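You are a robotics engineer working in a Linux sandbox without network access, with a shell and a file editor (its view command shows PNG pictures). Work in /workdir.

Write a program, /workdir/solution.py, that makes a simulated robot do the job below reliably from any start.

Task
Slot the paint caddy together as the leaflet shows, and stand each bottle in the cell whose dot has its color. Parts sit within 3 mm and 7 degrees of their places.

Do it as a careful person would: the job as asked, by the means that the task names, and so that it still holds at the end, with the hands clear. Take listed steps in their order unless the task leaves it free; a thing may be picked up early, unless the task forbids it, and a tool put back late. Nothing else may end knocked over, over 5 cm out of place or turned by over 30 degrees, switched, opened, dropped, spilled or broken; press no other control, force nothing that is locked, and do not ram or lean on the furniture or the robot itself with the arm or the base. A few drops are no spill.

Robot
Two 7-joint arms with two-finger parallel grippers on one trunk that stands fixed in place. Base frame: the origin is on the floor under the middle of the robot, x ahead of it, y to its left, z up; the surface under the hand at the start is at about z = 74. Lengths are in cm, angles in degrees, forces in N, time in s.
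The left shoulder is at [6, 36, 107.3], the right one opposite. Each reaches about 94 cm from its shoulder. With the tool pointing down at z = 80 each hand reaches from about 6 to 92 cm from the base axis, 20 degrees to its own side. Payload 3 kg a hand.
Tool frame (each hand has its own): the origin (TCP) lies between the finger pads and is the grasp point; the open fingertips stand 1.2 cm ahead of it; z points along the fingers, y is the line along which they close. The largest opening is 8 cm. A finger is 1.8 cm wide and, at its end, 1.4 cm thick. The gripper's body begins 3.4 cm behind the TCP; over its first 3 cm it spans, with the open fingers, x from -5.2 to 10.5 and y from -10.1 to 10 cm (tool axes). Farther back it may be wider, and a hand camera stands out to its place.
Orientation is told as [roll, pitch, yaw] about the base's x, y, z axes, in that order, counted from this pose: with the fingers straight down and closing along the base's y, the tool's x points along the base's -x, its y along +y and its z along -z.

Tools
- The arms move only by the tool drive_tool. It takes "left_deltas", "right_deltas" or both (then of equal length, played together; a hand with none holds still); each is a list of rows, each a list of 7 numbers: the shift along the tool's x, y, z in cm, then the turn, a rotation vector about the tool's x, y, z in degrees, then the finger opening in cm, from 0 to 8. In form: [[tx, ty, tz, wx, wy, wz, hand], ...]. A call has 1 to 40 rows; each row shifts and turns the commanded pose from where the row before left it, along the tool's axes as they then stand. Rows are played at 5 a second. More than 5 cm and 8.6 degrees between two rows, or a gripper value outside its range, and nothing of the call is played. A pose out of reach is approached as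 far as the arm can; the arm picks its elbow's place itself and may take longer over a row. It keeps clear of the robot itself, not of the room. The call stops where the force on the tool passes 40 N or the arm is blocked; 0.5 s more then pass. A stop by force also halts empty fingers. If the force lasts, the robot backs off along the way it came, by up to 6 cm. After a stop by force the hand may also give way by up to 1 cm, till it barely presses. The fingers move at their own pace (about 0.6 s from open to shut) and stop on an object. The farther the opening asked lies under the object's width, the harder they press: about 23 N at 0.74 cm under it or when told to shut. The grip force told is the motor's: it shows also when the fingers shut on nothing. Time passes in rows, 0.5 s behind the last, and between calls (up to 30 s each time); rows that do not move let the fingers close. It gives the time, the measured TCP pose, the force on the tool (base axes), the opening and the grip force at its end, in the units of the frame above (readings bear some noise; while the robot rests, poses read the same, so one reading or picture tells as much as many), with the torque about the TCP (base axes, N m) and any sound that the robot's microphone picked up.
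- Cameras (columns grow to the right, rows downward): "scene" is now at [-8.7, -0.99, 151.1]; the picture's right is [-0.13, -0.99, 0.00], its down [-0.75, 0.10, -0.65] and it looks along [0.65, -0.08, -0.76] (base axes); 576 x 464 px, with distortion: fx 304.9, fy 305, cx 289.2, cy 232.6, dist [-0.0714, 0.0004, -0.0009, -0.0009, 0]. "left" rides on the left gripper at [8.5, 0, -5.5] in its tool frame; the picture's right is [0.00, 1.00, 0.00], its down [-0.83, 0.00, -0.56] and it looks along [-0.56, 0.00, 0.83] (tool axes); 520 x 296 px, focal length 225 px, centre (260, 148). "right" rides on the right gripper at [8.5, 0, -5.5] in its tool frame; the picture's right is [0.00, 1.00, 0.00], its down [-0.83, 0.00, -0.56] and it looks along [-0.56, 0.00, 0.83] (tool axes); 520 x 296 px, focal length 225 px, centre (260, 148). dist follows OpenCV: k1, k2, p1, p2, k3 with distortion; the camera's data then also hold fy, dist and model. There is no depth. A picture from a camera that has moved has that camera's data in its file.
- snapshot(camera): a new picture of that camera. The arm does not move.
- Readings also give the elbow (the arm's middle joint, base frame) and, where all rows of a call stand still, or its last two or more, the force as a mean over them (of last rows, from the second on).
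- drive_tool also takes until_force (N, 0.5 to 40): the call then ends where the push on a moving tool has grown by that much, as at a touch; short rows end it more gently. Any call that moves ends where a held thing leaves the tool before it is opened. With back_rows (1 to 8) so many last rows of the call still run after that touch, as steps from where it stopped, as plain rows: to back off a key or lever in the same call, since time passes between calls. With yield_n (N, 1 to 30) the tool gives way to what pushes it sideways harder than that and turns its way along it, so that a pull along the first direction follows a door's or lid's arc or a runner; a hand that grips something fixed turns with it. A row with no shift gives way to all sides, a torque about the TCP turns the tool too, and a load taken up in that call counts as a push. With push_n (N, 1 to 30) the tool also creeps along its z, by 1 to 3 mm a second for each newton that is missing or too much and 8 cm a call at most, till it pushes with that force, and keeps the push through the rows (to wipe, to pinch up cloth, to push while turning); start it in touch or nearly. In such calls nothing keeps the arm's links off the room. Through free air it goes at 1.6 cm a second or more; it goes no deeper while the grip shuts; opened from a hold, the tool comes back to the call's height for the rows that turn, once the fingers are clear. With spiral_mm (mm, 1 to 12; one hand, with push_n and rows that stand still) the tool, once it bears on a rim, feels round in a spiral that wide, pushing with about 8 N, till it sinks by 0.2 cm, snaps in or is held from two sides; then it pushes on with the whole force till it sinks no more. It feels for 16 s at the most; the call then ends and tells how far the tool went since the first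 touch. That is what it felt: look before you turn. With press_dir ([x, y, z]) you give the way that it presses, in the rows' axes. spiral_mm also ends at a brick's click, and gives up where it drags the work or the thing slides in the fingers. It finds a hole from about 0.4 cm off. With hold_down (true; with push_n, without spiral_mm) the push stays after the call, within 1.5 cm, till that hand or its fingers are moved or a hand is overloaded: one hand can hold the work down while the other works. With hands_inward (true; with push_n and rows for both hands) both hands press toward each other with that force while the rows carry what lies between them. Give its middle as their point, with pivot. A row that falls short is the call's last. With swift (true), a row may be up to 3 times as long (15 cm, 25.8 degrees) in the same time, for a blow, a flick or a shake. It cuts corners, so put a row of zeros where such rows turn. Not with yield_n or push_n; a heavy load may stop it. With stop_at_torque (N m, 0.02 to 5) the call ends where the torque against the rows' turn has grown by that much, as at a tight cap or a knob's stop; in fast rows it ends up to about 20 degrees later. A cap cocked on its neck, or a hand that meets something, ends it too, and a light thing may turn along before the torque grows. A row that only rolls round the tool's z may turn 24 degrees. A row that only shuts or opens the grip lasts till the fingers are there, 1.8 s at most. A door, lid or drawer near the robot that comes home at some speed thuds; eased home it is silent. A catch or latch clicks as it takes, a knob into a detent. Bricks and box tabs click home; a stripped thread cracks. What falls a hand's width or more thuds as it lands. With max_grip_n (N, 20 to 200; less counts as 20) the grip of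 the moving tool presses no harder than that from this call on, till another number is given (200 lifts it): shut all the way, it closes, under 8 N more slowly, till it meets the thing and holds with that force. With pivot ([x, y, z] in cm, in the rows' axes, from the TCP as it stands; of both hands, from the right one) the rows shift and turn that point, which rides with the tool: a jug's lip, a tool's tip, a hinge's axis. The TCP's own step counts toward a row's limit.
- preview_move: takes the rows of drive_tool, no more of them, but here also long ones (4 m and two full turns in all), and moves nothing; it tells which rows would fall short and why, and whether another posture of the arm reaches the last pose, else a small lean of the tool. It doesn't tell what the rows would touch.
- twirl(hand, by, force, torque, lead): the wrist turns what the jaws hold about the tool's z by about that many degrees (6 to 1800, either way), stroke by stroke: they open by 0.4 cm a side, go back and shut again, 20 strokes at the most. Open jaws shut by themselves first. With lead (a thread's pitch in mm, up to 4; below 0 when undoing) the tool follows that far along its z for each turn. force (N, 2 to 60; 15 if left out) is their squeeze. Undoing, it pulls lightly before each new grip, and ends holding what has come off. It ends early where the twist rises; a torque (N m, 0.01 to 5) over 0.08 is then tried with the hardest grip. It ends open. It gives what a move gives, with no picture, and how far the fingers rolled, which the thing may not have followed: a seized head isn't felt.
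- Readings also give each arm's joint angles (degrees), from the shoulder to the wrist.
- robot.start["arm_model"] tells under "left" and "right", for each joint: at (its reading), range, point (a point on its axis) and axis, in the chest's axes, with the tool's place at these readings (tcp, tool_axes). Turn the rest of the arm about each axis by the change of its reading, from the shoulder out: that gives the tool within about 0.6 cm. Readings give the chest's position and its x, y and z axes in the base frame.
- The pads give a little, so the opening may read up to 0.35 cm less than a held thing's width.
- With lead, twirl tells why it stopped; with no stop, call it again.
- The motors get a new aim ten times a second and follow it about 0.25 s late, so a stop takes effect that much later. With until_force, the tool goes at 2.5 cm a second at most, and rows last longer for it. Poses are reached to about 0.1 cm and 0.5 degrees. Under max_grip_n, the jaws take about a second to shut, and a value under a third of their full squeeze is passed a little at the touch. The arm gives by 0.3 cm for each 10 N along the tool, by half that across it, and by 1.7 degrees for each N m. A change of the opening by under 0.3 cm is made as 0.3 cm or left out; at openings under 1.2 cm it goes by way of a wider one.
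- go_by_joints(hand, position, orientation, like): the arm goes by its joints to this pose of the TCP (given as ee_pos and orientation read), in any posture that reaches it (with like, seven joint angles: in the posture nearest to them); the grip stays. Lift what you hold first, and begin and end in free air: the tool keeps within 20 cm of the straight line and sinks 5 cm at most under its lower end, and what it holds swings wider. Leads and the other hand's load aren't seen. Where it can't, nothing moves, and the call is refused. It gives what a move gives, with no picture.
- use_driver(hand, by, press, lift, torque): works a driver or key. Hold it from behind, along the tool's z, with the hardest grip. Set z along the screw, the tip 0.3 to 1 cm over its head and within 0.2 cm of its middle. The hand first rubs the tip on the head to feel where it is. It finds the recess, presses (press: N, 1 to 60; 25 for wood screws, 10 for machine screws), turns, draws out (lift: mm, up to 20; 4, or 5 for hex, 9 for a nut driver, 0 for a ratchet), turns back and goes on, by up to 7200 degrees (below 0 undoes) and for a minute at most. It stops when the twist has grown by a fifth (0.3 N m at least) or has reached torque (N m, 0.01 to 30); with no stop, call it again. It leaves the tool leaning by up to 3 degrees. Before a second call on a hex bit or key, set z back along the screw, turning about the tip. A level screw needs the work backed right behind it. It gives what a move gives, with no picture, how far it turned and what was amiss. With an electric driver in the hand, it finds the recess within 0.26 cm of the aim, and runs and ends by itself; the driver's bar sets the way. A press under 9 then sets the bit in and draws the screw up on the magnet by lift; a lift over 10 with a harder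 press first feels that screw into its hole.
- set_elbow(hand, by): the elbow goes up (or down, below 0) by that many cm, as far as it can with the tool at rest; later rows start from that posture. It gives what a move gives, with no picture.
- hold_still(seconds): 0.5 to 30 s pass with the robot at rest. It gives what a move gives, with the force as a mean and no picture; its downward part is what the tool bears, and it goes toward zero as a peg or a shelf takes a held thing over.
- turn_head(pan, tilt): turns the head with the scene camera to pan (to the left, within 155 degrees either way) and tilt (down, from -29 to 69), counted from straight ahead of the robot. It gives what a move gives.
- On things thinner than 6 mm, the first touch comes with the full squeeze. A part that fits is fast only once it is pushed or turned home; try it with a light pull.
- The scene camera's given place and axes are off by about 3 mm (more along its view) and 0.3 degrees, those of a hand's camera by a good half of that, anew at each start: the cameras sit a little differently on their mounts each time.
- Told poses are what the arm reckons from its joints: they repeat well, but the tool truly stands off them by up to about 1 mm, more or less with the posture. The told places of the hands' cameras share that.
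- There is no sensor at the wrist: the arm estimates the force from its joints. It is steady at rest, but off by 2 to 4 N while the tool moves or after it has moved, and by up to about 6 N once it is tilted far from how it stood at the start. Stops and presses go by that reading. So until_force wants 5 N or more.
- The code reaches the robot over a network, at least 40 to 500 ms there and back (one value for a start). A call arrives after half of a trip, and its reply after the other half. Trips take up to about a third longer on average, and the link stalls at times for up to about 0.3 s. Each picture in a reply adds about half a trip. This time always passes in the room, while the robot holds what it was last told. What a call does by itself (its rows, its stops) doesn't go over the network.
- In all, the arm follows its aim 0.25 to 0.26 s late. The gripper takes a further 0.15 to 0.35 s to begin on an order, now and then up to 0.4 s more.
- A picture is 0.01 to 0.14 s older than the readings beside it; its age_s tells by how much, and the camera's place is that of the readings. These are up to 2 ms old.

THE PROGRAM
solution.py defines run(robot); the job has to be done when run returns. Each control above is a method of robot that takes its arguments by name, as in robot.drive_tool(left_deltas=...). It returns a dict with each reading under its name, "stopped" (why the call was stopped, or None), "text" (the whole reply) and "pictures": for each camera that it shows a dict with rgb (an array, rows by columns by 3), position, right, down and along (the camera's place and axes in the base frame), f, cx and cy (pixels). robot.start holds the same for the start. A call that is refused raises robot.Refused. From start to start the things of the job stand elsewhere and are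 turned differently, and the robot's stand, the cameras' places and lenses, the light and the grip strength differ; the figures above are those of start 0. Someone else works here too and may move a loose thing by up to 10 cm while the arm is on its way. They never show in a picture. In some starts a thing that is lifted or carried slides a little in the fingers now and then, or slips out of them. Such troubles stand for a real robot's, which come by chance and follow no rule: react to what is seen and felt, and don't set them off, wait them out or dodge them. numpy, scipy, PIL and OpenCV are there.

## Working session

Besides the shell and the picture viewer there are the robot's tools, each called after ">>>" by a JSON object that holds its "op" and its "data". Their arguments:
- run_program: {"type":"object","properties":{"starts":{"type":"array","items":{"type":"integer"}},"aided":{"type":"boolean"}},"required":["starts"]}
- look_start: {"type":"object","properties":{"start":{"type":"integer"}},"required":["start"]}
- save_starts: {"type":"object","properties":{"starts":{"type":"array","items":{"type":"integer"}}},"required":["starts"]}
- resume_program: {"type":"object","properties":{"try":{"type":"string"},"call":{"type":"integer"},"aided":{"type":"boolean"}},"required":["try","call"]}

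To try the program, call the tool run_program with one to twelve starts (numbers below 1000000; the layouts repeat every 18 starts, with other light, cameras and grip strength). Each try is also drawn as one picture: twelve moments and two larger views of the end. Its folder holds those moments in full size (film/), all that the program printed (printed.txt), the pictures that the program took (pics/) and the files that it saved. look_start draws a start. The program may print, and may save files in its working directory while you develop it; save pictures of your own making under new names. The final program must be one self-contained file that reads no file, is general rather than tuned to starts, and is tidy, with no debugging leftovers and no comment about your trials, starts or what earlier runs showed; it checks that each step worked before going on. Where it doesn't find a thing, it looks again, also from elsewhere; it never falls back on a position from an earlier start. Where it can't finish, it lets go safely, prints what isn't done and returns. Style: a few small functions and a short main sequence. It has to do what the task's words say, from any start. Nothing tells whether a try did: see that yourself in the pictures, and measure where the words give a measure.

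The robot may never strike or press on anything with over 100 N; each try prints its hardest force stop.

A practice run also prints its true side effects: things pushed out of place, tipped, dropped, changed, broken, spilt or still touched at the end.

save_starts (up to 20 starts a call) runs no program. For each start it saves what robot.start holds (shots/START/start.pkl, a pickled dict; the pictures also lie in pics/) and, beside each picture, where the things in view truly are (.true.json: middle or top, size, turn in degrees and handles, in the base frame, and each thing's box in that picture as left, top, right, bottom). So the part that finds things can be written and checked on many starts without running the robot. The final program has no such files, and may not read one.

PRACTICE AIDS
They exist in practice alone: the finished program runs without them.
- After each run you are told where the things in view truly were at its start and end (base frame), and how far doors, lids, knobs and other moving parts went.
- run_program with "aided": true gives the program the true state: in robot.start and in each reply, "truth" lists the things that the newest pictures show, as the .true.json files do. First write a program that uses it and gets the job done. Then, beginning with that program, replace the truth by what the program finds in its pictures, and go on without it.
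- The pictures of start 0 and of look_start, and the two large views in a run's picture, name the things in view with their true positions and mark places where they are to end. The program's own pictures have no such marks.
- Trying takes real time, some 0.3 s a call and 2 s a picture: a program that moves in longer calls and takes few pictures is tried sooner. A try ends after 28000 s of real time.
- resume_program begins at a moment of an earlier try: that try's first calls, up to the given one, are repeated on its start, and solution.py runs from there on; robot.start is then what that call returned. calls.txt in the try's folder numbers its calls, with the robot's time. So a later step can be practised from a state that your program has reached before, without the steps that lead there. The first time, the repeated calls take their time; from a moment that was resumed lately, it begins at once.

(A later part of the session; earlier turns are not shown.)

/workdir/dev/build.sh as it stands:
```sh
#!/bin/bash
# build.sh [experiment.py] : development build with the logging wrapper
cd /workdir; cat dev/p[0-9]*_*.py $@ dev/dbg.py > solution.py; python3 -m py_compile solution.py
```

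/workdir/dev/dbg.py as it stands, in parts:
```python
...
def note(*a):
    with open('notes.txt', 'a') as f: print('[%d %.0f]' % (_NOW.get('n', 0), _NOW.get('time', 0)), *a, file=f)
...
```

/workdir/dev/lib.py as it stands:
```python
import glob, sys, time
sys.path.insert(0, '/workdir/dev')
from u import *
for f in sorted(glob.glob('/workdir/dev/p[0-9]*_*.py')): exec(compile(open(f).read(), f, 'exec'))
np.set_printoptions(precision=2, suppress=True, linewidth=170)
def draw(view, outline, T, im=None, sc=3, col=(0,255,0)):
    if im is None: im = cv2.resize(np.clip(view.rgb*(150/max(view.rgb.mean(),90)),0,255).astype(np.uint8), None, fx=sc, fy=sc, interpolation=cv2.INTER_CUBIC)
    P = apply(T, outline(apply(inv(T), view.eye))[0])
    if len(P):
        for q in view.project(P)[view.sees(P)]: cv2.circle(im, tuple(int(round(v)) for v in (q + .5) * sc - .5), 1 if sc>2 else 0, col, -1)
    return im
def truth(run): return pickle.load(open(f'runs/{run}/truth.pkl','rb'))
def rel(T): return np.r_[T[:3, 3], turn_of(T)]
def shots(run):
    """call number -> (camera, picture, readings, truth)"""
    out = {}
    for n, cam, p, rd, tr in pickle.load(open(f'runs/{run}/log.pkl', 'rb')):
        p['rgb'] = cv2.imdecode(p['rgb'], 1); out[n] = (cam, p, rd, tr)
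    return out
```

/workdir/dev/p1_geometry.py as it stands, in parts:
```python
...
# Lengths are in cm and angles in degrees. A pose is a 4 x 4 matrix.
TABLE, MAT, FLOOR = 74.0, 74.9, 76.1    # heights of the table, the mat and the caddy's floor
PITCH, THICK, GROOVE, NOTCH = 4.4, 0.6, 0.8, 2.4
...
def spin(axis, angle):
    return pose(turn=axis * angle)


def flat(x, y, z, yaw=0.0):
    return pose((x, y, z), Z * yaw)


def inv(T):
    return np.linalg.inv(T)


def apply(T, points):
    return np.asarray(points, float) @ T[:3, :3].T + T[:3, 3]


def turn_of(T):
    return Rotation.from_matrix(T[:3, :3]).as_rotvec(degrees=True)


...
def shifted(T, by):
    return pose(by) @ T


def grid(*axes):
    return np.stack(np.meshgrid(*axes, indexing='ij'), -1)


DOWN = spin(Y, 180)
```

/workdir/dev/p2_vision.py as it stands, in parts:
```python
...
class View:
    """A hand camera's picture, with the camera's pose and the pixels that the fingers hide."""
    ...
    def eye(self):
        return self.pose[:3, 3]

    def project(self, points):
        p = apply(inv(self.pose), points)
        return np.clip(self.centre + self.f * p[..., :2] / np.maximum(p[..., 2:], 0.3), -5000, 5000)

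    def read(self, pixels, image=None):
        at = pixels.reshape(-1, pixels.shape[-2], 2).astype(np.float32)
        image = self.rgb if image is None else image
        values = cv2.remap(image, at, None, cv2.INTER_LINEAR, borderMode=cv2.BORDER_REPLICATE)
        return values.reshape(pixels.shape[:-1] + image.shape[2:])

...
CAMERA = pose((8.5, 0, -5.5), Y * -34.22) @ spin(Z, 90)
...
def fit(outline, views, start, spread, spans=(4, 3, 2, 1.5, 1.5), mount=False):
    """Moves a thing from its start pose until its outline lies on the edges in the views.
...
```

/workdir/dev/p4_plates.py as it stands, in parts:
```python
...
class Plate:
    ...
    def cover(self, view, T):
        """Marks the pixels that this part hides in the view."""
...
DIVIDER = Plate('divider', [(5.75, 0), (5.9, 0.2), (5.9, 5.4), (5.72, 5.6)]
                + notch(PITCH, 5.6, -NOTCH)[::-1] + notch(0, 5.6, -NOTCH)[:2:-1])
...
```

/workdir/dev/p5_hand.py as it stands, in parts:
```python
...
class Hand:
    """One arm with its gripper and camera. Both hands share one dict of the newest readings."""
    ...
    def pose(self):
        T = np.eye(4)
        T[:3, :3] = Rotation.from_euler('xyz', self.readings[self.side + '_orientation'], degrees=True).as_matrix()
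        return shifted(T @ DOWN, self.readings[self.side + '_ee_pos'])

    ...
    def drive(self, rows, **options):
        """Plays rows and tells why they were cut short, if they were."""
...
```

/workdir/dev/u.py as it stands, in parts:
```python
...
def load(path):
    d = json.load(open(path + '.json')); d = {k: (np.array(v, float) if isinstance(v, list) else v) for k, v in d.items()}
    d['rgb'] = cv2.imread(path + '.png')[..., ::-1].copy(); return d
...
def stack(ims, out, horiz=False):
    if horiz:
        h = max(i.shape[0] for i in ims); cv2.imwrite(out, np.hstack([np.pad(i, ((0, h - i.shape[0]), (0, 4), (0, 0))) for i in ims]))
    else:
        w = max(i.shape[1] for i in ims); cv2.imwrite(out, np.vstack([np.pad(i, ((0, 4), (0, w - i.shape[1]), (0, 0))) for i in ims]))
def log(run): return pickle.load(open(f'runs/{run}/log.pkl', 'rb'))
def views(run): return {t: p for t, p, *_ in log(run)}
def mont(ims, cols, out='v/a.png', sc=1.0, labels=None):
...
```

```bash
cd /workdir; cat runs/008_start0/notes.txt | cut -c1-260; tail -22 runs/008_start0/moves.txt | cut -c1-400
```

```text
[9 14] base [54.47  0.01 76.1   0.    0.   -0.11] 0.9881904396560194 mount [ 0.08 -0.14  0.09 -0.1  -0.07 -0.01]
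[22 27] held [-0.12  0.01 -0.04 -0.08  0.06 -0.1 ] 0.6515545574334812
[31 34] 0 0 3 before [-0.03 -0.02  0.5   0.3  -0.29 -0.21] after [-0.01 -0.02 -0.57  0.33 -0.22 -0.14] dF [-0.9 -0.8  0. ] True B [54.47  0.01 -0.19]
[41 43] 0 0.05 3 before [-0.02  0.06  0.56 -0.11  0.25 -0.15] after [-0.02 -0.01 -0.57 -0.06 -0.14 -0.02] dF [-1.   0.2  0.9] True B [54.49  0.02 -0.27]
[52 52] 0 -0.05 3 before [ 0.11 -0.11  0.51  0.42 -0.14 -0.07] after [-0.03 -0.03 -0.57 -0.06 -0.1   0.08] dF [-0.5  1.6  2.3] True B [54.53  0.01 -0.37]
[60 60] 0 0.1 2 before [ 0.01  0.09  0.48 -0.07 -0.09  0.1 ] after [-0.09  0.   -0.58 -0.05  0.16  0.41] dF [ 0.1 -2.8 -2.4] True B [54.6   0.06 -0.76]
[71 69] 0 -0.1 3 before [ 0.07 -0.12  0.48 -0.12 -0.3   0.18] after [ 0.02 -0.13  0.22 -0.06  0.2  -0.31] dF [0.  1.1 1.2] True B [54.55  0.12 -0.54]
[77 73] 0 0.15 1 before [0.03 0.16 0.52 0.46 0.14 0.18] after [0.05 0.15 0.22 0.45 0.12 0.15] dF [0.8 0.7 1.1] True B [54.56  0.12 -0.54]
[88 81] 0 -0.15 3 before [ 0.1  -0.12  0.55  0.21 -0.12  0.08] after [ 0.13 -0.13  0.24  0.2  -0.13  0.09] dF [1.2 2.2 3.1] True B [54.56  0.11 -0.54]
[99 90] 0 0.22 3 before [ 0.1   0.17  0.52  0.36 -0.34 -0.01] after [ 0.08  0.24  0.22 -0.06  0.17 -0.49] dF [ 0.7  0.  -0.7] True B [54.54  0.12 -0.55]
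[110 98] 0 -0.22 3 before [ 0.04 -0.24  0.48 -0.08  0.21  0.03] after [ 0.06 -0.18  0.23  0.21 -0.06  0.08] dF [-2.5  1.2  1.8] True B [54.58  0.12 -0.58]
[121 106] 0.12 0 3 before [ 0.18 -0.03  0.43  0.21 -0.11  0.04] after [ 0.16  0.02 -0.15  0.25 -0.18  0.1 ] dF [-2.   0.8 -1.1] True B [54.58  0.14 -0.53]
[132 115] -0.12 0 3 before [-0.13  0.04  0.5   0.24  0.36 -0.34] after [-0.1   0.01 -0.18 -0.31 -0.1   0.17] dF [-2.5 -0.6  4.3] True B [54.57  0.15 -0.57]
[143 124] 0.22 0 3 before [ 0.28  0.05  0.49  0.13 -0.17  0.25] after [ 0.35  0.01 -0.17  0.1  -0.26 -0.07] dF [ 1.7 -2.1  2. ] True B [54.55  0.16 -0.58]
[153 132] -0.22 0 3 before [-0.21 -0.01  0.51 -0.19  0.42 -0.03] after [-0.23 -0.05 -0.23 -0.18  0.42  0.04] dF [ 0.4 -2.4 -0.1] True B [54.59  0.17 -0.7 ]
[164 141] 0 0 3 before [ 0.03  0.03  0.53 -0.32 -0.07 -0.35] after [ 0.12  0.01 -0.18  0.21 -0.07  0.26] dF [-2.2 -0.5  2.6] True B [54.57  0.16 -0.75]
[176 166] spiral 0 0.15 after [ 0.1   0.21 -0.64  1.    0.36 -0.31] None 17.399999999999977 B [54.67  0.51 -0.77] [-3.7 -1.8  9.2]
[188 192] spiral 0 -0.25 after [ 0.2  -0.38 -0.92  0.53 -0.3   0.75] None 17.900000000000006 B [54.68  0.83 -1.5 ] [-0.1  1.1  8.1]
[200 210] spiral 0.25 0.1 after [ 0.08 -0.4  -0.8   0.3  -0.19  0.05] stopped in row 3 (left hand): it sank and bears again, or is held from two sides; the commanded pose is now the measured one 11.0 B [54.81  0.52 -0.84] [-1.  -1.3 -0.9]
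[201 212] wall 189 cpu 4
165 142.3 drive l [54.91, 11.13, 81.3] [0.1, 0.4, -0.5] F [-0.8, -1.8, 0.8] w 0.58 22.7  
167 143.6 drive l [54.77, 11.28, 81.41] [0.0, 0.0, -0.9] F [-2.9, -2.9, 2.6] w 0.58 22.4  
169 144.9 drive l [54.89, 11.45, 81.43] [-0.1, 0.1, -0.7] F [-2.4, -2.9, 2.1] w 0.58 23.1  
171 146.1 drive l [54.9, 11.42, 81.37] [-0.2, 0.1, -1.1] F [-1.2, -2.9, 1.1] w 0.58 23.4  
173 147.4 drive l [54.98, 11.56, 81.39] [0.1, -0.3, -1.0] F [-1.1, -1.9, 0.5] w 0.58 23.0  
174 148.3 drive l [55.02, 11.53, 81.09] [0.1, -0.4, -1.1] F [-1.8, 0.6, 1.4] w 0.58 23.4  
175 165.7 drive l [55.03, 11.6, 80.24] [0.9, 0.4, -1.1] F [-3.7, -1.8, 9.2] w 0.58 23.1 {'push_n': 10, 'spiral_mm': 4} the left tool went since the first touch: [0.01, 0.07, -0.46]
177 167.6 drive l [55.15, 11.62, 81.36] [0.8, 0.4, -0.9] F [-2.5, -0.9, -1.1] w 0.58 23.2  
179 168.9 drive l [55.1, 11.45, 81.31] [0.2, 0.0, -1.5] F [-2.8, 1.0, -0.9] w 0.58 23.0  
181 170.1 drive l [55.18, 11.42, 81.42] [-0.3, 0.0, -1.5] F [-3.3, 0.0, 0.1] w 0.58 23.4  
183 171.4 drive l [55.16, 11.42, 81.41] [-0.3, 0.0, -2.0] F [-1.5, -0.4, -2.0] w 0.58 23.3  
185 172.7 drive l [55.17, 11.55, 81.4] [0.2, 0.0, -1.5] F [-0.8, 0.2, -1.2] w 0.58 22.4  
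186 173.7 drive l [55.14, 11.54, 81.01] [0.3, 0.0, -1.5] F [-1.3, 0.8, -0.4] w 0.58 23.1  
187 191.6 drive l [55.21, 11.42, 80.18] [0.4, -0.3, -0.8] F [-0.1, 1.1, 8.1] w 0.58 23.4 {'push_n': 10, 'spiral_mm': 4} the left tool went since the first touch: [0.02, -0.08, -0.05]
189 193.4 drive l [55.06, 11.42, 81.19] [0.1, 0.0, -1.7] F [-0.6, -0.5, 1.2] w 0.58 23.5  
191 194.7 drive l [55.38, 11.57, 81.39] [0.1, 0.0, -1.2] F [-1.8, -1.8, 0.6] w 0.58 23.0  
193 196.0 drive l [55.36, 11.56, 81.38] [-0.3, 0.1, -0.8] F [-2.0, -1.6, -0.8] w 0.58 22.7  
195 197.3 drive l [55.37, 11.56, 81.37] [-0.2, 0.1, -0.8] F [-1.1, -0.9, 0.4] w 0.58 23.2  
197 198.6 drive l [55.38, 11.55, 81.37] [0.3, 0.0, -1.3] F [-1.3, -0.4, 0.1] w 0.58 23.1  
198 199.5 drive l [55.36, 11.53, 81.09] [0.3, 0.0, -1.3] F [0.2, -0.2, 0.2] w 0.58 23.1  
199 210.5 drive l [55.07, 11.08, 80.13] [0.2, -0.2, -0.8] F [-1.0, -1.3, -0.9] w 0.58 22.7 {'push_n': 10, 'spiral_mm': 4} the left tool went since the first touch: [-0.32, -0.44, -0.84] stopped in row 3 (left hand): it sank and bears again, or is held from two sides; the commanded pose is now the measured one
201 212.4 drive l [55.07, 11.11, 81.5] [0.2, -0.2, -0.7] F [-0.9, 0.1, 0.1] w 0.58 23.2  
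```

```bash
cd /workdir; grep -m2 "until_force" runs/008_start0/moves.txt | cut -c1-600
cat > dev/e7.py <<'E'

def tool(x, y, z, yaw=0, pitch=0): return flat(x, y, z, yaw) @ spin(Y, pitch) @ DOWN
def run(robot):
    rd = dict(robot.start); L, R = Hand(robot, 'left', rd), Hand(robot, 'right', rd)
    cmd = L.pose
    def go(rows, tag, **o):
        nonlocal cmd
        L.drive([list(map(float, r)) + [8.0] for r in rows], **o)
        for r in rows: cmd = cmd @ pose(r[:3], r[3:6])
        e = inv(cmd) @ L.pose
        note(tag, e[:3, 3], turn_of(e), L.force)
    rows = L.rows([tool(60, 8, 100)], 4); go([r[:6] for r in rows], 'far')
    for k in range(3): go([[0] * 6] * 2, 'still')
    for k in range(4):
        go([[0, 0, .25, 0, 0, 0]] * 2, 'down'); go([[0, 0, -.25, 0, 0, 0]] * 2, 'up')
    for k in range(6): go([[0, 0, .15, 0, 0, 0]] * 2, 'down..')
    for k in range(8): go([[0, .03, 0, 0, 0, 0]], 'y+')
    for k in range(8): go([[0, -.03, 0, 0, 0, 0]], 'y-')
    for k in range(3):
        go([[0, 0, .15, 0, 0, 0]] * 6, 'down uf', until_force=7); go([[0, 0, -.45, 0, 0, 0]] * 2, 'up')
    for k in range(3): go([[0] * 6] * 5, 'still')
    note(rd['text'])
E
dev/build.sh dev/e7.py
```

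```text
30 34.2 drive l [54.54, 10.97, 80.32] [0.2, -0.2, -0.3] F [-2.8, -0.9, 1.0] w 0.58 23.1 {'until_force': 7} stopped in row 10 (left hand): the force on the tool changed by as much as was asked; the commanded pose now lies on the row's line, as far along as the tool got
40 42.9 drive l [54.58, 11.0, 80.32] [-0.2, -0.1, -0.3] F [-1.2, -1.3, 1.4] w 0.58 23.2 {'until_force': 7} stopped in row 10 (left hand): the force on the tool changed by as much as was asked; the commanded pose now lies on the row's line, as far along as the tool got
```

>>> {"op": "run_program", "data": {"starts": [0]}}

```text
start 0: the program ran to its end; ended at 50 s after 43 calls; force stops 0; side effects: none; picture: runs/009_start0/film.png
truly, at the start (base frame, cm): short caddy divider middle [46.7, 18.5, 77.7], turned 0.0 degrees; short caddy divider middle [61.7, 18.5, 77.7], turned 0.0 degrees; short caddy divider middle [46.7, 23.0, 77.7], turned 0.0 degrees; short caddy divider middle [61.7, 23.0, 77.7], turned 0.0 degrees; short caddy divider middle [46.7, 27.5, 77.7], turned 0.0 degrees; short caddy divider middle [61.7, 27.5, 77.7], turned 0.0 degrees; long caddy side middle [54.9, 32.0, 77.3], turned 0.0 degrees; long caddy side middle [54.9, 36.5, 77.3], turned 0.0 degrees; caddy handle panel middle [67.4, -3.0, 82.2], turned -90.0 degrees; sealed red acrylic bottle middle [42.7, -32.4, 79.9], turned 81.0 degrees; sealed orange acrylic bottle middle [44.4, -19.0, 79.9], turned -86.0 degrees; sealed yellow acrylic bottle middle [45.8, -46.1, 79.0], turned -1.0 degrees; sealed green acrylic bottle middle [62.1, -45.3, 79.0], turned -7.0 degrees; sealed teal acrylic bottle middle [38.3, -39.6, 79.9], turned 95.0 degrees; sealed blue acrylic bottle middle [77.8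, -32.7, 75.7], turned -91.0 degrees; sealed purple acrylic bottle middle [64.3, -32.0, 79.9], turned 13.0 degrees
truly, at the end (base frame, cm): short caddy divider middle [46.7, 18.5, 77.7], turned 0.0 degrees; short caddy divider middle [61.7, 18.5, 77.7], turned 0.0 degrees; short caddy divider middle [46.7, 23.0, 77.7], turned 0.0 degrees; short caddy divider middle [61.7, 23.0, 77.7], turned 0.0 degrees; short caddy divider middle [46.7, 27.5, 77.7], turned 0.0 degrees; short caddy divider middle [61.7, 27.5, 77.7], turned 0.0 degrees; long caddy side middle [54.9, 32.0, 77.3], turned 0.0 degrees; long caddy side middle [54.9, 36.5, 77.3], turned 0.0 degrees; caddy handle panel middle [67.4, -3.0, 82.2], turned -90.0 degrees; sealed red acrylic bottle middle [42.7, -32.4, 79.9], turned 81.0 degrees; sealed orange acrylic bottle middle [44.4, -19.0, 79.9], turned -86.0 degrees; sealed yellow acrylic bottle middle [45.8, -46.1, 79.0], turned -1.0 degrees; sealed green acrylic bottle middle [62.1, -45.3, 79.0], turned -7.0 degrees; sealed teal acrylic bottle middle [38.3, -39.6, 79.9], turned 95.0 degrees; sealed blue acrylic bottle middle [77.8, -32.7, 75.7], turned -91.0 degrees; sealed purple acrylic bottle middle [64.3, -32.0, 79.9], turned 13.0 degrees
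```

```bash
cd /workdir; cat runs/009_start0/notes.txt | cut -c1-260
```

```text
[1 2] far [-0.02 -0.01  0.02] [-0.1  0.1  0. ] [-0.5 -1.1  1.6]
[2 3] still [0.02 0.05 0.04] [0. 0. 0.] [-0.8 -0.6  3. ]
[3 4] still [0.02 0.04 0.04] [0. 0. 0.] [-0.8 -0.7  3. ]
[4 5] still [0.02 0.04 0.04] [0. 0. 0.] [-0.8 -0.6  3. ]
[5 6] down [-0.07  0.01 -0.01] [0. 0. 0.] [-1.1 -1.1  1.1]
[6 8] up [-0.1   0.01  0.02] [0. 0. 0.] [ 1.4 -1.1  0.8]
[7 9] down [-0.09  0.04 -0.  ] [0. 0. 0.] [-1.  -0.9  1. ]
[8 10] up [-0.09  0.02 -0.  ] [0. 0. 0.] [-0.6 -1.1 -0.8]
[9 11] down [-0.07  0.03 -0.03] [0. 0. 0.] [-0.8 -1.6  0.6]
[10 12] up [-0.08  0.01 -0.  ] [0. 0. 0.] [-0.4 -0.4  0.1]
[11 13] down [-0.1   0.05 -0.02] [0. 0. 0.] [-1.7 -0.7  1.2]
[12 14] up [-0.08  0.02 -0.04] [0. 0. 0.] [-0.6 -0.7  0.3]
[13 15] down.. [-0.1   0.02 -0.04] [0. 0. 0.] [-0.2 -0.4  0.9]
[14 16] down.. [-0.07 -0.01  0.03] [0. 0. 0.] [-0.9 -1.   1.8]
[15 18] down.. [-0.08  0.02 -0.04] [0. 0. 0.] [-0.5 -0.2  0.9]
[16 19] down.. [-0.09 -0.   -0.06] [0. 0. 0.] [0.4 0.1 0.7]
[17 20] down.. [-0.06  0.01  0.06] [0. 0. 0.] [-1.2 -1.9  0.8]
[18 21] down.. [-0.08 -0.   -0.01] [0. 0. 0.] [ 0.3 -2.2  1.6]
[19 22] y+ [-0.08 -0.03 -0.01] [0. 0. 0.] [ 0.3 -2.2  1.5]
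[20 23] y+ [-0.1   0.04 -0.01] [0. 0. 0.] [-0.6  0.4  1.9]
[21 24] y+ [-0.09  0.01 -0.02] [0. 0. 0.] [-0.5  0.4  1.9]
[22 25] y+ [-0.09 -0.02 -0.01] [0. 0. 0.] [-0.5  0.3  2. ]
[23 26] y+ [-0.09 -0.05 -0.01] [0. 0. 0.] [-0.6  0.3  1.8]
[24 26] y+ [ 0.    0.05 -0.03] [0. 0. 0.] [ 0.4 -0.8  0.9]
[25 28] y+ [ 0.    0.01 -0.01] [0. 0. 0.] [ 0.4 -0.9  0.9]
[26 28] y+ [ 0.   -0.02 -0.01] [0. 0. 0.] [ 0.4 -0.8  0.9]
[27 29] y- [ 0.    0.01 -0.01] [0. 0. 0.] [ 0.4 -0.8  0.9]
[28 30] y- [ 0.    0.04 -0.01] [0. 0. 0.] [ 0.4 -0.8  0.9]
[29 31] y- [ 0.    0.07 -0.01] [0. 0. 0.] [ 0.4 -0.8  0.9]
[30 32] y- [-0.08 -0.04  0.01] [0. 0. 0.] [-0.8 -1.5  0.5]
[31 33] y- [-0.09 -0.01 -0.01] [0. 0. 0.] [-0.7 -1.5  0.5]
[32 34] y- [-0.09  0.02 -0.01] [0. 0. 0.] [-0.8 -1.6  0.4]
[33 35] y- [-0.06 -0.01 -0.01] [0. 0. 0.] [-0.7 -1.2  0.9]
[34 36] y- [-0.07  0.02 -0.01] [0. 0. 0.] [-0.7 -1.3  0.9]
[35 38] down uf [-0.06 -0.   -0.04] [0. 0. 0.] [-1.4 -1.   0.8]
[36 39] up [-0.02  0.04  0.04] [0. 0. 0.] [-1.4 -0.9 -1. ]
[37 41] down uf [-0.09  0.01 -0.02] [0. 0. 0.] [ 0.3 -0.3  0.8]
[38 42] up [-0.04  0.02 -0.  ] [0. 0. 0.] [-0.5  0.2  0.8]
[39 44] down uf [-0.08 -0.    0.02] [0. 0. 0.] [-1.7 -1.1  0.3]
[40 45] up [-0.04  0.03 -0.05] [0. 0. 0.] [-0.3  0.1 -1.8]
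[41 47] still [-0.04  0.04 -0.  ] [0. 0. 0.] [-0.3  0.1 -1.8]
[42 48] still [-0.04  0.04 -0.  ] [0. 0. 0.] [-0.3  0.  -1.9]
[43 50] still [-0.04  0.04 -0.  ] [0. 0. 0.] [-0.3  0.1 -1.8]
[43 50] time: 50.0
left_ee_pos: [60.04, 8.04, 98.2]
left_orientation: [0.0, 0.0, 0.0]
left_force: [-0.3, 0.1, -1.8]
left_mean force: [-0.27, 0.05, -1.82]
left_ft_torque: [-0.03, 0.15, -0.04]
left_width: 8.0
left_gripper_force: 0.0
left_joint angles: [14.1, 16.1, 14.1, 111.5, -4.9, 53.0, 30.6]
left_elbow: [21.51, 30.01, 135.4]
right_ee_pos: [58.54, -24.25, 98.97]
right_orientation: [0.0, -0.1, 0.0]
right_force: [-1.1, 0.5, 0.5]
right_mean force: [-1.12, 0.53, 0.49]
right_ft_torque: [0.06, -0.07, -0.06]
right_width: 8.0
right_gripper_force: 0.0
right_joint angles: [7.6, 4.0, 5.1, 126.4, -0.5, 49.6, 12.9]
right_elbow: [16.19, -33.91, 138.3]
left joints allow a turn about the tool's z of: [270.0, -90.0]
chest position: [0.02, 0.01, 107.28]
chest axes: [[1.0, 0.0, 0.0], [0.0, 1.0, 0.0], [0.0, 0.0, 1.0]]
head pan, tilt: [-7.3, 49.4]
[43 50] wall 14 cpu 0
```

```bash
cd /workdir
cat > /tmp/a.py <<'E'
exec(open('/workdir/dev/lib.py').read())
S = shots('008_start0'); print(sorted(S)[:20])
ims=[]
for n in (12, 15, 22, 31):
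    ims.append(S[n][1]['rgb'])
mont(ims, 2, sc=1.6, labels=[12,15,22,31])
E
python3 /tmp/a.py
```

```text
[3, 5, 7, 9, 12, 15, 17, 19, 22, 23, 25, 27, 29, 31, 33, 35, 37, 39, 41, 43]
```

View /workdir/v/a.png

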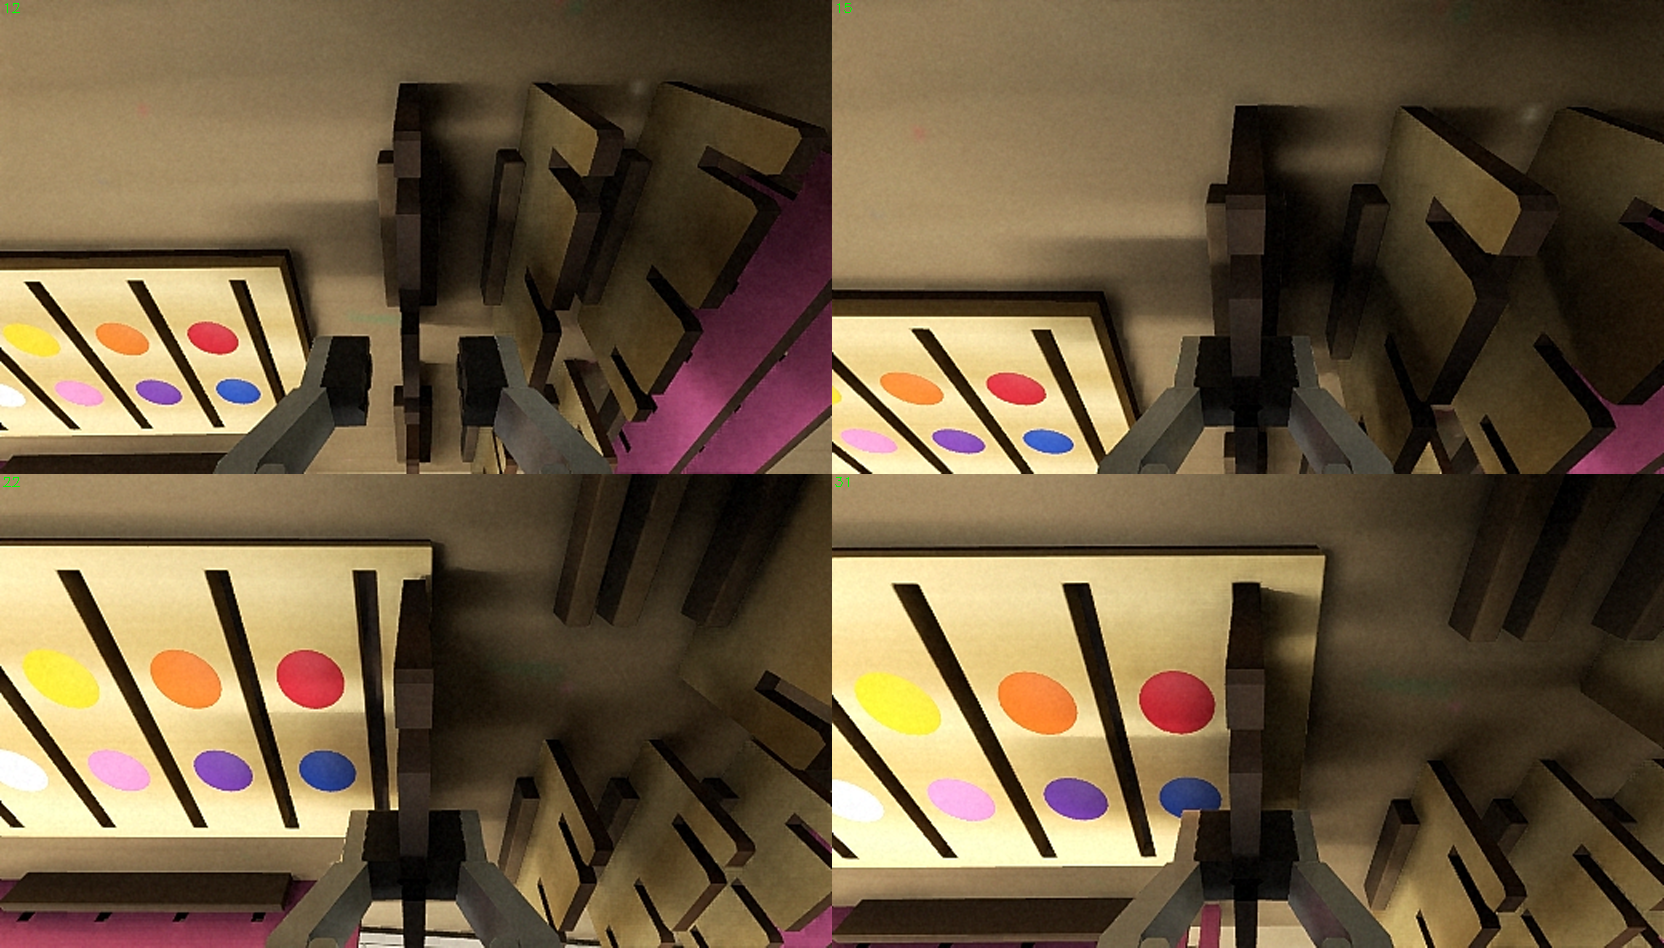

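```bash
cd /workdir; cat > /tmp/a.py <<'E'
exec(open('/workdir/dev/lib.py').read())
S = shots('008_start0')
M = pose([0.08,-0.14,0.09],[-0.1,-0.07,-0.01])
def face(v, T, xr, zr, y, s=110, gain=2.2):
    P = grid(np.arange(*zr, -1/s), np.arange(*xr, 1/s)); P = np.stack([P[...,1], np.full(P.shape[:2], y), P[...,0]], -1)
    q = v.project(apply(T, P)).astype(np.float32)
    im = cv2.remap(v.raw, q, None, cv2.INTER_CUBIC).astype(float)
    im = np.clip((im/255)**0.6*255*gain*0.6, 0, 255).astype(np.uint8)
    return im, lambda x, z: (int((x-xr[0])*s), int((zr[0]-z)*s))
ims=[]
for n in (12, 15):
    v = View(S[n][1], M, 0.6); v.raw = S[n][1]['rgb']
    T = flat(46.7, 23.0, MAT)
    T, sh = fit(DIVIDER.outline, [v], T, [.2,.2,.05,.5,.1,.5]); print(rel(T), sh)
    im, px = face(v, T, (-6.5, 1), (6.3, -0.6), -0.3)
    cv2.polylines(im, [np.array([px(x, z) for x, _, z in DIVIDER.corners])], True, (0,255,0), 1)
    ims.append(im)
mont(ims, 2)
for n in (15, 17, 19, 22):
    v = View(S[n][1], M, 0.6)
    col = v.rgb[:, 255:261].mean((1,2)); d = np.log(col[2:]+5)-np.log(col[:-2]+5)
    pk = [i for i in range(1, 215) if abs(d[i])>0.1 and abs(d[i])>=abs(d[i-1]) and abs(d[i])>abs(d[i+1])]
    out=[]
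    for i in pk:
        a,b,c = np.abs(d[i-1:i+2]); r = i+1+0.5*(a-c)/(a-2*b+c)
        ray = (inv(v.tool)@v.pose)[:3,:3] @ np.array([0,(r-v.centre[1])/v.f,1]); e=(inv(v.tool)@v.pose)[:3,3]
        out.append((round(r,1), round(d[i],2), round(e[0]+ray[0]*(-0.8-e[2])/ray[2],2), round(e[0]+ray[0]*(4.8-e[2])/ray[2],2)))
    print(n, S[n][2]['left_ee_pos'], [tuple(map(float,o)) for o in out])
E
python3 /tmp/a.py
```

```text
[46.72 22.98 74.8  -0.02 -0.01  0.05] 0.5982628474796825
[46.75 23.02 74.76  0.04 -0.04 -0.02] 0.742419949904522
15 [46.78, 18.53, 79.71] [(65.9000015258789, -2.130000114440918, 7.4, 5.96), (72.5999984741211, 0.2199999988079071, 7.27, 5.67), (75.30000305175781, -0.17000000178813934, 7.22, 5.56), (79.19999694824219, 0.15000000596046448, 7.14, 5.38), (90.19999694824219, 0.2199999988079071, 6.91, 4.87), (94.19999694824219, 0.11999999731779099, 6.82, 4.67), (115.69999694824219, -0.14000000059604645, 6.32, 3.55), (121.0999984741211, 0.949999988079071, 6.18, 3.25), (130.6999969482422, 0.3199999928474426, 5.93, 2.69), (158.89999389648438, -0.8700000047683716, 5.11, 0.86), (176.1999969482422, 0.15000000596046448, 4.53, -0.44), (186.10000610351562, 0.3799999952316284, 4.17, -1.25)]
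17 [46.8, 18.52, 81.72] [(65.9000015258789, -2.0899999141693115, 7.4, 5.96), (77.19999694824219, -0.10999999940395355, 7.18, 5.47), (86.69999694824219, 0.12999999523162842, 6.98, 5.03), (102.80000305175781, 0.10999999940395355, 6.63, 4.24), (105.5, -0.12999999523162842, 6.57, 4.1), (112.4000015258789, -0.11999999731779099, 6.4, 3.74), (121.0999984741211, 0.9900000095367432, 6.18, 3.25), (130.60000610351562, 0.2800000011920929, 5.94, 2.7), (158.8000030517578, -0.9300000071525574, 5.11, 0.86), (177.89999389648438, 0.11999999731779099, 4.47, -0.57), (186.1999969482422, 0.4000000059604645, 4.16, -1.26)]
19 [46.81, 18.6, 87.63] [(66.0, -2.259999990463257, 7.4, 5.96), (69.80000305175781, -0.11999999731779099, 7.32, 5.8), (72.0999984741211, 0.14000000059604645, 7.28, 5.69), (75.69999694824219, -0.10999999940395355, 7.21, 5.53), (79.19999694824219, 0.18000000715255737, 7.14, 5.38), (83.0999984741211, -0.20000000298023224, 7.06, 5.2), (87.4000015258789, 0.14000000059604645, 6.97, 5.0), (95.19999694824219, 0.10999999940395355, 6.8, 4.62), (110.4000015258789, -0.15000000596046448, 6.45, 3.84), (113.9000015258789, 0.10999999940395355, 6.36, 3.65), (117.4000015258789, -0.20999999344348907, 6.28, 3.46), (121.19999694824219, 0.8799999952316284, 6.18, 3.25), (130.6999969482422, 0.38999998569488525, 5.94, 2.7), (158.89999389648438, -0.9700000286102295, 5.11, 0.86), (175.89999389648438, 0.12999999523162842, 4.54, -0.42), (186.10000610351562, 0.4699999988079071, 4.17, -1.25)]
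22 [54.45, 12.5, 81.88] [(40.0, -1.1200000047683716, 7.86, 7.0), (41.900001525878906, 0.6399999856948853, 7.83, 6.92), (44.79999923706055, 1.159999966621399, 7.78, 6.82), (66.0, -2.3399999141693115, 7.4, 5.96), (68.69999694824219, 0.10000000149011612, 7.34, 5.84), (72.0999984741211, 0.15000000596046448, 7.28, 5.7), (82.9000015258789, 0.12999999523162842, 7.06, 5.21), (88.30000305175781, 0.1599999964237213, 6.95, 4.95), (105.0, 0.14000000059604645, 6.58, 4.13), (115.0999984741211, -0.14000000059604645, 6.33, 3.59), (121.19999694824219, 0.8600000143051147, 6.18, 3.25), (130.39999389648438, 0.25999999046325684, 5.94, 2.71), (158.8000030517578, -0.6899999976158142, 5.11, 0.86), (182.39999389648438, 0.10999999940395355, 4.3, -0.94), (186.10000610351562, 0.4000000059604645, 4.16, -1.25)]
```

View /workdir/v/a.png

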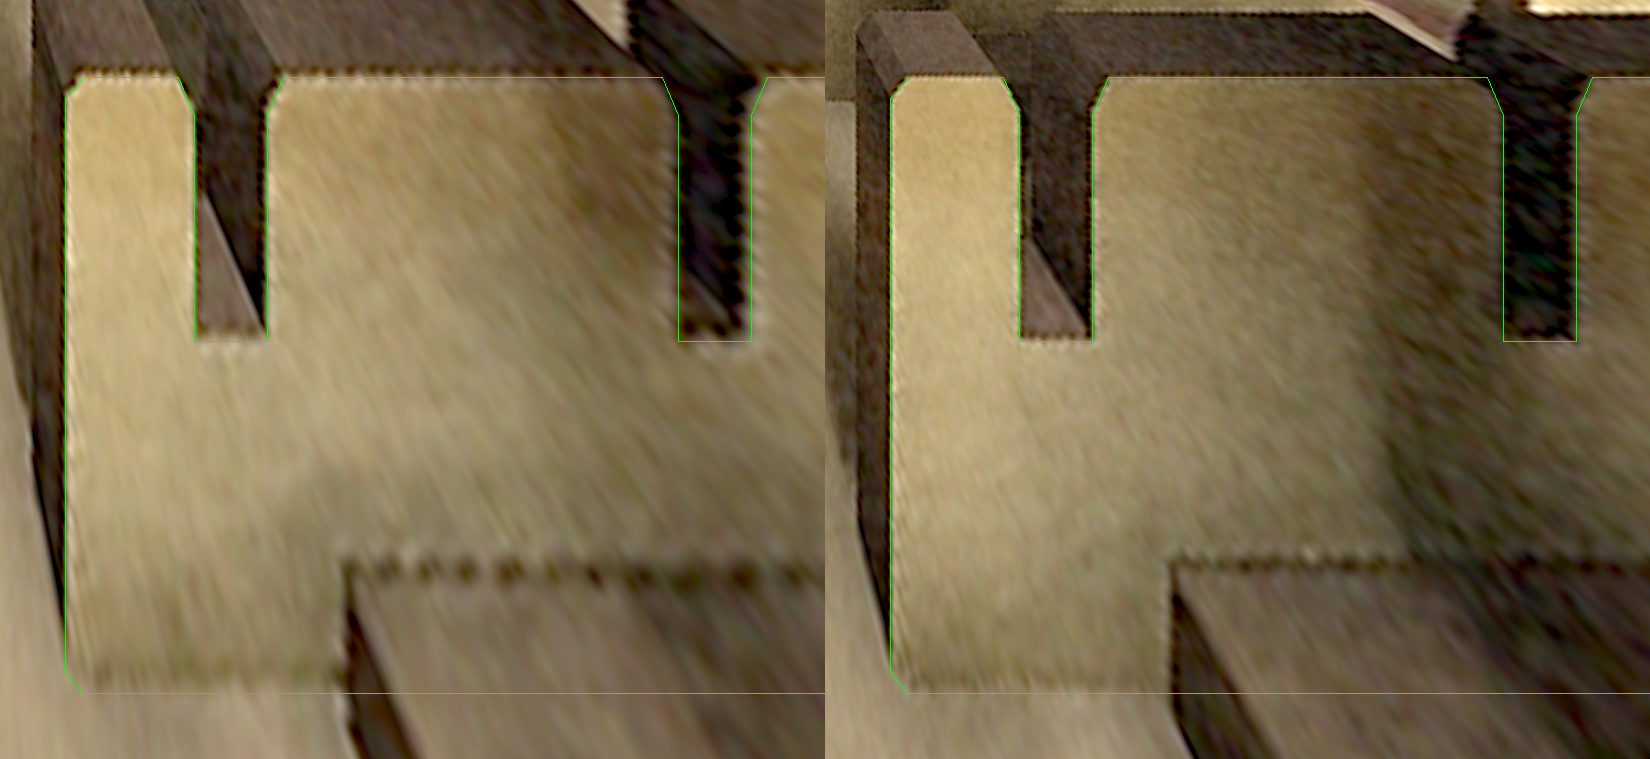

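```bash
cd /workdir; cat > /tmp/a.py <<'E'
exec(open('/workdir/dev/lib.py').read())
M = pickle.load(open('dev/mounts.pkl','rb'))
A = np.array([rel(m) for m, b in M.values()]); print(A.mean(0), A.std(0))
A = np.array([rel(CAMERA @ m @ inv(CAMERA))[:3]*0 + CAMERA[:3,:3] @ m[:3,3] for m, b in M.values()]); print(A.T, A.mean(0), A.std(0))
print(truth('005_start0')[0] if isinstance(truth('005_start0'), list) else None)
print(open('shots/0/' + [f for f in __import__('os').listdir('shots/0') if 'scene' in f and 'true' in f][0]).read()[:700]) if any('true' in f for f in __import__('os').listdir('shots/0')) else print(__import__('os').listdir('shots/0'))
S = shots('008_start0')
p = S[15][1]; v = View(p, np.eye(4), 0.6); rd = S[15][2]
T = np.eye(4); T[:3,:3] = Rotation.from_euler('xyz', rd['left_orientation'], degrees=True).as_matrix(); T = shifted(T@DOWN, rd['left_ee_pos'])
print(rel(inv(T) @ v.tool), rel(inv(T) @ v.told), {k: p[k] for k in p if k != 'rgb'})
E
python3 /tmp/a.py
```

```text
[-0.02 -0.08  0.03  0.08  0.02  0.01] [0.12 0.11 0.17 0.08 0.08 0.07]
[[ 0.01 -0.02 -0.09 -0.06  0.06 -0.01  0.06  0.14  0.24  0.03  0.04  0.19  0.08  0.01  0.1   0.15 -0.13  0.01]
 [ 0.01  0.13 -0.14  0.08 -0.07 -0.03 -0.06  0.1   0.17 -0.23 -0.04  0.17  0.11  0.05 -0.1  -0.18 -0.16 -0.08]
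 [ 0.12  0.13  0.19 -0.02  0.16  0.25 -0.11 -0.49 -0.03 -0.09  0.21  0.18  0.16 -0.06  0.06  0.22  0.25  0.12]] [ 0.04 -0.02  0.07] [0.09 0.12 0.18]
{'name': 'short caddy divider', 'centre': [46.7, 18.5, 77.7], 'size': [11.8, 0.6, 5.6], 'yaw': 0.0, 'tilt': 0, 'foot_top_z': [74.9, 80.5]}
['start.pkl', 'pics']
[-0.06  0.02 -0.01 -0.04  0.05  0.03] [  8.43   0.02  -5.51 -26.79 -26.75  87.12] {'position': array([38.34, 18.52, 85.21]), 'right': array([-0.,  1.,  0.]), 'down': array([0.83, 0.  , 0.56]), 'along': array([ 0.56,  0.  , -0.83]), 'f': 225.0, 'cx': 260.0, 'cy': 148.0, 'age_s': 0.106}
```

```bash
cd /workdir; sed -i 's/TABLE, MAT, FLOOR = 74.0, 74.9, 76.1 /TABLE, MAT, FLOOR = 74.0, 74.9, 76.3 /' dev/p1_geometry.py
cat > /tmp/a.py <<'E'
exec(open('/workdir/dev/lib.py').read())
S = shots('008_start0')
def tcp(rd, s='left'):
    T = np.eye(4); T[:3,:3] = Rotation.from_euler('xyz', rd[s+'_orientation'], degrees=True).as_matrix(); return shifted(T@DOWN, rd[s+'_ee_pos'])
A = np.array([rel(inv(tcp(S[n][2])) @ View(S[n][1], np.eye(4), .6).tool) for n in sorted(S)[:40]]); print(A[:14].T, np.median(A,0))
vs = [View(S[n][1], np.eye(4), 8) for n in (5,7,9)]
B, sh = fit(base_outline, vs, flat(54.45,0,FLOOR), [1,1,0,0,0,3], mount=True); M = inv(vs[0].told) @ vs[0].pose; print(rel(B), sh, rel(M), fit.rms)
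for n in (3, 5,7,9, 22, 23, 25, 27, 29, 31):
    v = View(S[n][1], M, 0.6 if n>20 else 8)
    if n>20: DIVIDER.cover(v, v.tool @ inv(pose((0,0,4.8))@DOWN))
    T, sh = fit(base_outline, [v], B, [.5,.5,.5,.3,.3,1]); print(n, v.tool[:3,3], rel(T), round(sh,2), round(fit.rms,2), fit.state[6].round(2))
for n in (12, 15):
    v = View(S[n][1], M, 0.6)
    T, sh = fit(DIVIDER.outline, [v], flat(46.7, 23.0, MAT), [.2,.2,.2,.5,.1,.5]); print(rel(T), sh)
v = View(S[17][1], M, .6)
for r in (65.9,121.1,130.6,158.8,186.2):
    C = inv(v.tool)@v.pose; ray = C[:3,:3] @ np.array([0,(r-v.centre[1])/v.f,1]); e=C[:3,3]
    print(r, [round(e[0]+ray[0]*(z-e[2])/ray[2],2) for z in (-0.79,-0.59,4.81)])
E
python3 /tmp/a.py
```

```text
[[-0.06 -0.08 -0.02 -0.04 -0.02 -0.06 -0.04 -0.05 -0.04 -0.05 -0.02 -0.04 -0.04 -0.06]
 [ 0.01  0.03  0.06 -0.05  0.01  0.02  0.01 -0.01  0.03  0.02  0.   -0.   -0.02 -0.  ]
 [-0.    0.03 -0.02 -0.02  0.   -0.01 -0.   -0.03 -0.01 -0.02 -0.   -0.01  0.03  0.01]
 [ 0.03  0.01  0.01 -0.04 -0.18 -0.04 -0.02 -0.06 -0.11 -0.1   0.02 -0.07 -0.06 -0.07]
 [ 0.07  0.02  0.09  0.01  0.06  0.05 -0.03 -0.04 -0.05 -0.05 -0.03 -0.03  0.02 -0.01]
 [ 0.03  0.01 -0.16  0.2   0.01  0.03  0.   -0.    0.05  0.04  0.04  0.05 -0.06  0.02]] [-0.05  0.   -0.01 -0.07  0.02  0.02]
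[54.47  0.01 76.3   0.    0.   -0.11] 0.9882043918477008 [ 0.08 -0.03 -0.08 -0.1  -0.07 -0.01] 0.14524790820238365
3 [ 46.51  21.98 112.  ] [54.43  0.02 76.28 -0.09  0.06 -0.11] 0.99 0.13 -0.11
5 [48.53  0.02 96.06] [54.46  0.02 76.29 -0.04  0.01 -0.11] 0.99 0.14 -0.05
7 [48.59  0.01 95.95] [54.47 -0.   76.3   0.04  0.02 -0.04] 0.99 0.15 -0.06
9 [48.62  0.05 95.93] [54.49  0.   76.3   0.04 -0.11 -0.18] 0.99 0.11 -0.02
22 [54.49 12.53 81.89] [54.43  0.05 76.29 -0.05  0.02 -0.12] 0.98 0.14 0.16
23 [54.5  12.52 81.9 ] [54.45  0.04 76.29 -0.05 -0.01 -0.12] 0.98 0.14 0.16
25 [54.62 11.07 81.41] [54.42  0.05 76.3  -0.04 -0.   -0.13] 0.96 0.15 0.16
27 [54.64 11.06 81.43] [54.44  0.01 76.29 -0.08 -0.01 -0.13] 0.97 0.15 0.16
29 [54.53 10.95 81.39] [54.44 -0.01 76.3  -0.07  0.03 -0.14] 0.96 0.16 0.17
31 [54.6  10.97 80.31] [54.47  0.01 76.29 -0.07  0.01 -0.19] 0.96 0.16 0.18
[46.74 22.99 74.93 -0.16  0.01 -0.07] 0.6018139925961518
[46.76 23.03 74.93 -0.04 -0.02 -0.06] 0.7291513535977407
65.9 [np.float64(7.35), np.float64(7.3), np.float64(5.92)]
121.1 [np.float64(6.08), np.float64(5.98), np.float64(3.15)]
130.6 [np.float64(5.82), np.float64(5.71), np.float64(2.59)]
158.8 [np.float64(4.96), np.float64(4.81), np.float64(0.71)]
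186.2 [np.float64(3.97), np.float64(3.77), np.float64(-1.46)]
```

```bash
cd /workdir; cat > /tmp/a.py <<'E'
exec(open('/workdir/dev/lib.py').read())
np.set_printoptions(precision=3)
def tcp(rd, s='left'):
    T = np.eye(4); T[:3,:3] = Rotation.from_euler('xyz', rd[s+'_orientation'], degrees=True).as_matrix(); return shifted(T@DOWN, rd[s+'_ee_pos'])
for k in range(0,18,3):
    st = pickle.load(open(f'shots/{k}/start.pkl','rb'))
    print(k, [rel(inv(tcp(st,s)) @ View(st['pictures'][s], np.eye(4), 8).tool) for s in ('left','right')], st['left_ee_pos'], st['right_ee_pos'], st['left_orientation'], st['chest position'])
print(st['pictures']['left']['along'], st['pictures']['left']['position'])
for r in ('007_start18','007_start23'):
    S = shots(r)
    for s in ('left','right'):
        A = np.array([rel(inv(tcp(S[n][2], s)) @ View(S[n][1], np.eye(4), .6).tool) for n in sorted(S) if S[n][0]==s][:60]); print(r, s, np.median(A,0), A.std(0))
E
python3 /tmp/a.py
```

```text
0 [array([-0.07 ,  0.011, -0.011, -0.041, -0.004,  0.022]), array([-0.004, -0.021,  0.033, -0.067,  0.053, -0.017])] [49.22, 24.69, 108.24] [58.54, -24.25, 98.97] [0.0, 0.0, 0.0] [0.02, 0.01, 107.28]
3 [array([ 0.061, -0.012, -0.023, -0.031,  0.012, -0.002]), array([ 0.028,  0.043,  0.022, -0.061,  0.082,  0.086])] [54.64, 13.13, 108.45] [58.39, -36.66, 98.64] [0.1, 0.1, -0.1] [0.01, -0.0, 107.28]
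6 [array([-0.009, -0.055, -0.055,  0.081, -0.099,  0.012]), array([ 0.033, -0.022,  0.039,  0.086, -0.071, -0.043])] [63.76, 17.27, 102.29] [53.62, -31.39, 106.51] [0.0, 0.0, 0.1] [-0.02, -0.01, 107.3]
9 [array([ 0.096,  0.075,  0.025, -0.013,  0.069,  0.006]), array([-0.019,  0.034,  0.057, -0.045,  0.114,  0.037])] [49.36, 14.38, 108.14] [49.39, -33.96, 102.09] [0.1, 0.1, -0.1] [0.01, -0.02, 107.3]
12 [array([-0.009, -0.056, -0.028,  0.035,  0.012,  0.018]), array([0.069, 0.03 , 0.084, 0.052, 0.094, 0.   ])] [48.38, 28.71, 106.82] [50.3, -21.85, 106.07] [0.0, 0.0, 0.0] [-0.02, -0.0, 107.3]
15 [array([ 0.023,  0.085, -0.01 ,  0.01 ,  0.137, -0.041]), array([-0.033, -0.023,  0.04 ,  0.021,  0.066,  0.036])] [58.13, 21.43, 103.19] [54.25, -23.31, 105.69] [0.0, 0.0, 0.0] [-0.01, -0.01, 107.3]
[ 0.56   0.    -0.828] [ 49.62  21.51 108.72]
007_start18 left [-0.069 -0.038 -0.021  0.028 -0.006 -0.041] [0.023 0.027 0.027 0.042 0.045 0.033]
007_start18 right [ 0.035 -0.043  0.041  0.037 -0.017 -0.04 ] [0.024 0.024 0.025 0.044 0.054 0.029]
007_start23 left [-0.03   0.073 -0.024 -0.026 -0.047  0.013] [0.02  0.027 0.039 0.065 0.039 0.036]
007_start23 right [-0.043 -0.029  0.044 -0.028 -0.057  0.013] [0.03  0.024 0.038 0.045 0.038 0.048]
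```

```bash
cd /workdir; cat dev/e3.py | head -30; grep -rh -i -m3 "preview\|fall short\|fell short" runs/00[34]*/printed.txt | cut -c1-400 | head -8; cat > /tmp/a.py <<'E'
exec(open('/workdir/dev/lib.py').read())
ims=[]; lab=[]
for s in (2,7,11):
    V = views(f'005_start{s}')
    for t in ('L0','L4','L5','L6'): ims.append(V[t]['rgb']); lab.append(f"{s} {t} {np.round(V[t]['position'])}")
mont(ims, 4, labels=lab, sc=0.95)
E
python3 /tmp/a.py
```

```text
def run(robot):
    L, Rr = Arm(robot, 'left'), Arm(robot, 'right')
    tr = robot.start['truth']
    th = tr['things'] if isinstance(tr, dict) and 'things' in tr else tr
    pickle.dump(tr, open('truth.pkl', 'wb'))
    H = [t for t in th if 'handle' in t['name']][0]['centre']
    b = np.array([H[0] - 12.7, H[1] + 3, 0])
    L.go([46.5, 22, 112], rpy(0, 0, 0)); Rr.go([46.5, -26, 112], rpy(0, 0, 0))
    snap(robot, 'left', 'L0'); snap(robot, 'right', 'R0')
    Rr.go(b + [-10, -42, 104], rpy(0, 10, 0)); snap(robot, 'right', 'R1')
    Rr.go(b + [4, -42, 104], rpy(0, 0, 0)); snap(robot, 'right', 'R2')
    L.go(b + [-6, 0, 96], rpy(0, 0, 0)); snap(robot, 'left', 'L1')
    L.go(b + [-6, 0, 96], rpy(0, 0, -80)); snap(robot, 'left', 'L2')
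    L.go(b + [-6, 0, 96], rpy(0, 0, 55)); snap(robot, 'left', 'L3')
    L.go(b + [-4, 27, 100], rpy(0, 0, 0)); snap(robot, 'left', 'L4')
    L.go(b + [0, 24, 100], rpy(0, 0, 75)); snap(robot, 'left', 'L5')
    L.go(b + [0, 32, 100], rpy(0, 0, 0))
    L.go(b + [0, 32, 100], rpy(0, 0, -80)); snap(robot, 'left', 'L6')
    L.go([45, 42, 108], rpy(0, 0, 0))
    Rr.go(b + [4, -24, 104], rpy(0, 0, 0)); snap(robot, 'right', 'R3')
    Rr.go(b + [-12, -22, 104], rpy(0, 10, 0)); snap(robot, 'right', 'R4')
    Rr.go(b + [-12, 0, 104], rpy(0, 10, 0)); snap(robot, 'right', 'R5')
    Rr.go(b + [-6, 0, 96], rpy(0, 0, 0)); snap(robot, 'right', 'R6')
    Rr.go(b + [-6, 0, 96], rpy(0, 0, 80)); snap(robot, 'right', 'R7')
    Rr.go(b + [-6, 0, 96], rpy(0, 0, -55)); snap(robot, 'right', 'R8')
left hand would fall short: row 1 (row 1: the arm is stretched; short by 9.7 cm and 0.0 degrees; no clear posture reaches the last pose from here)
```

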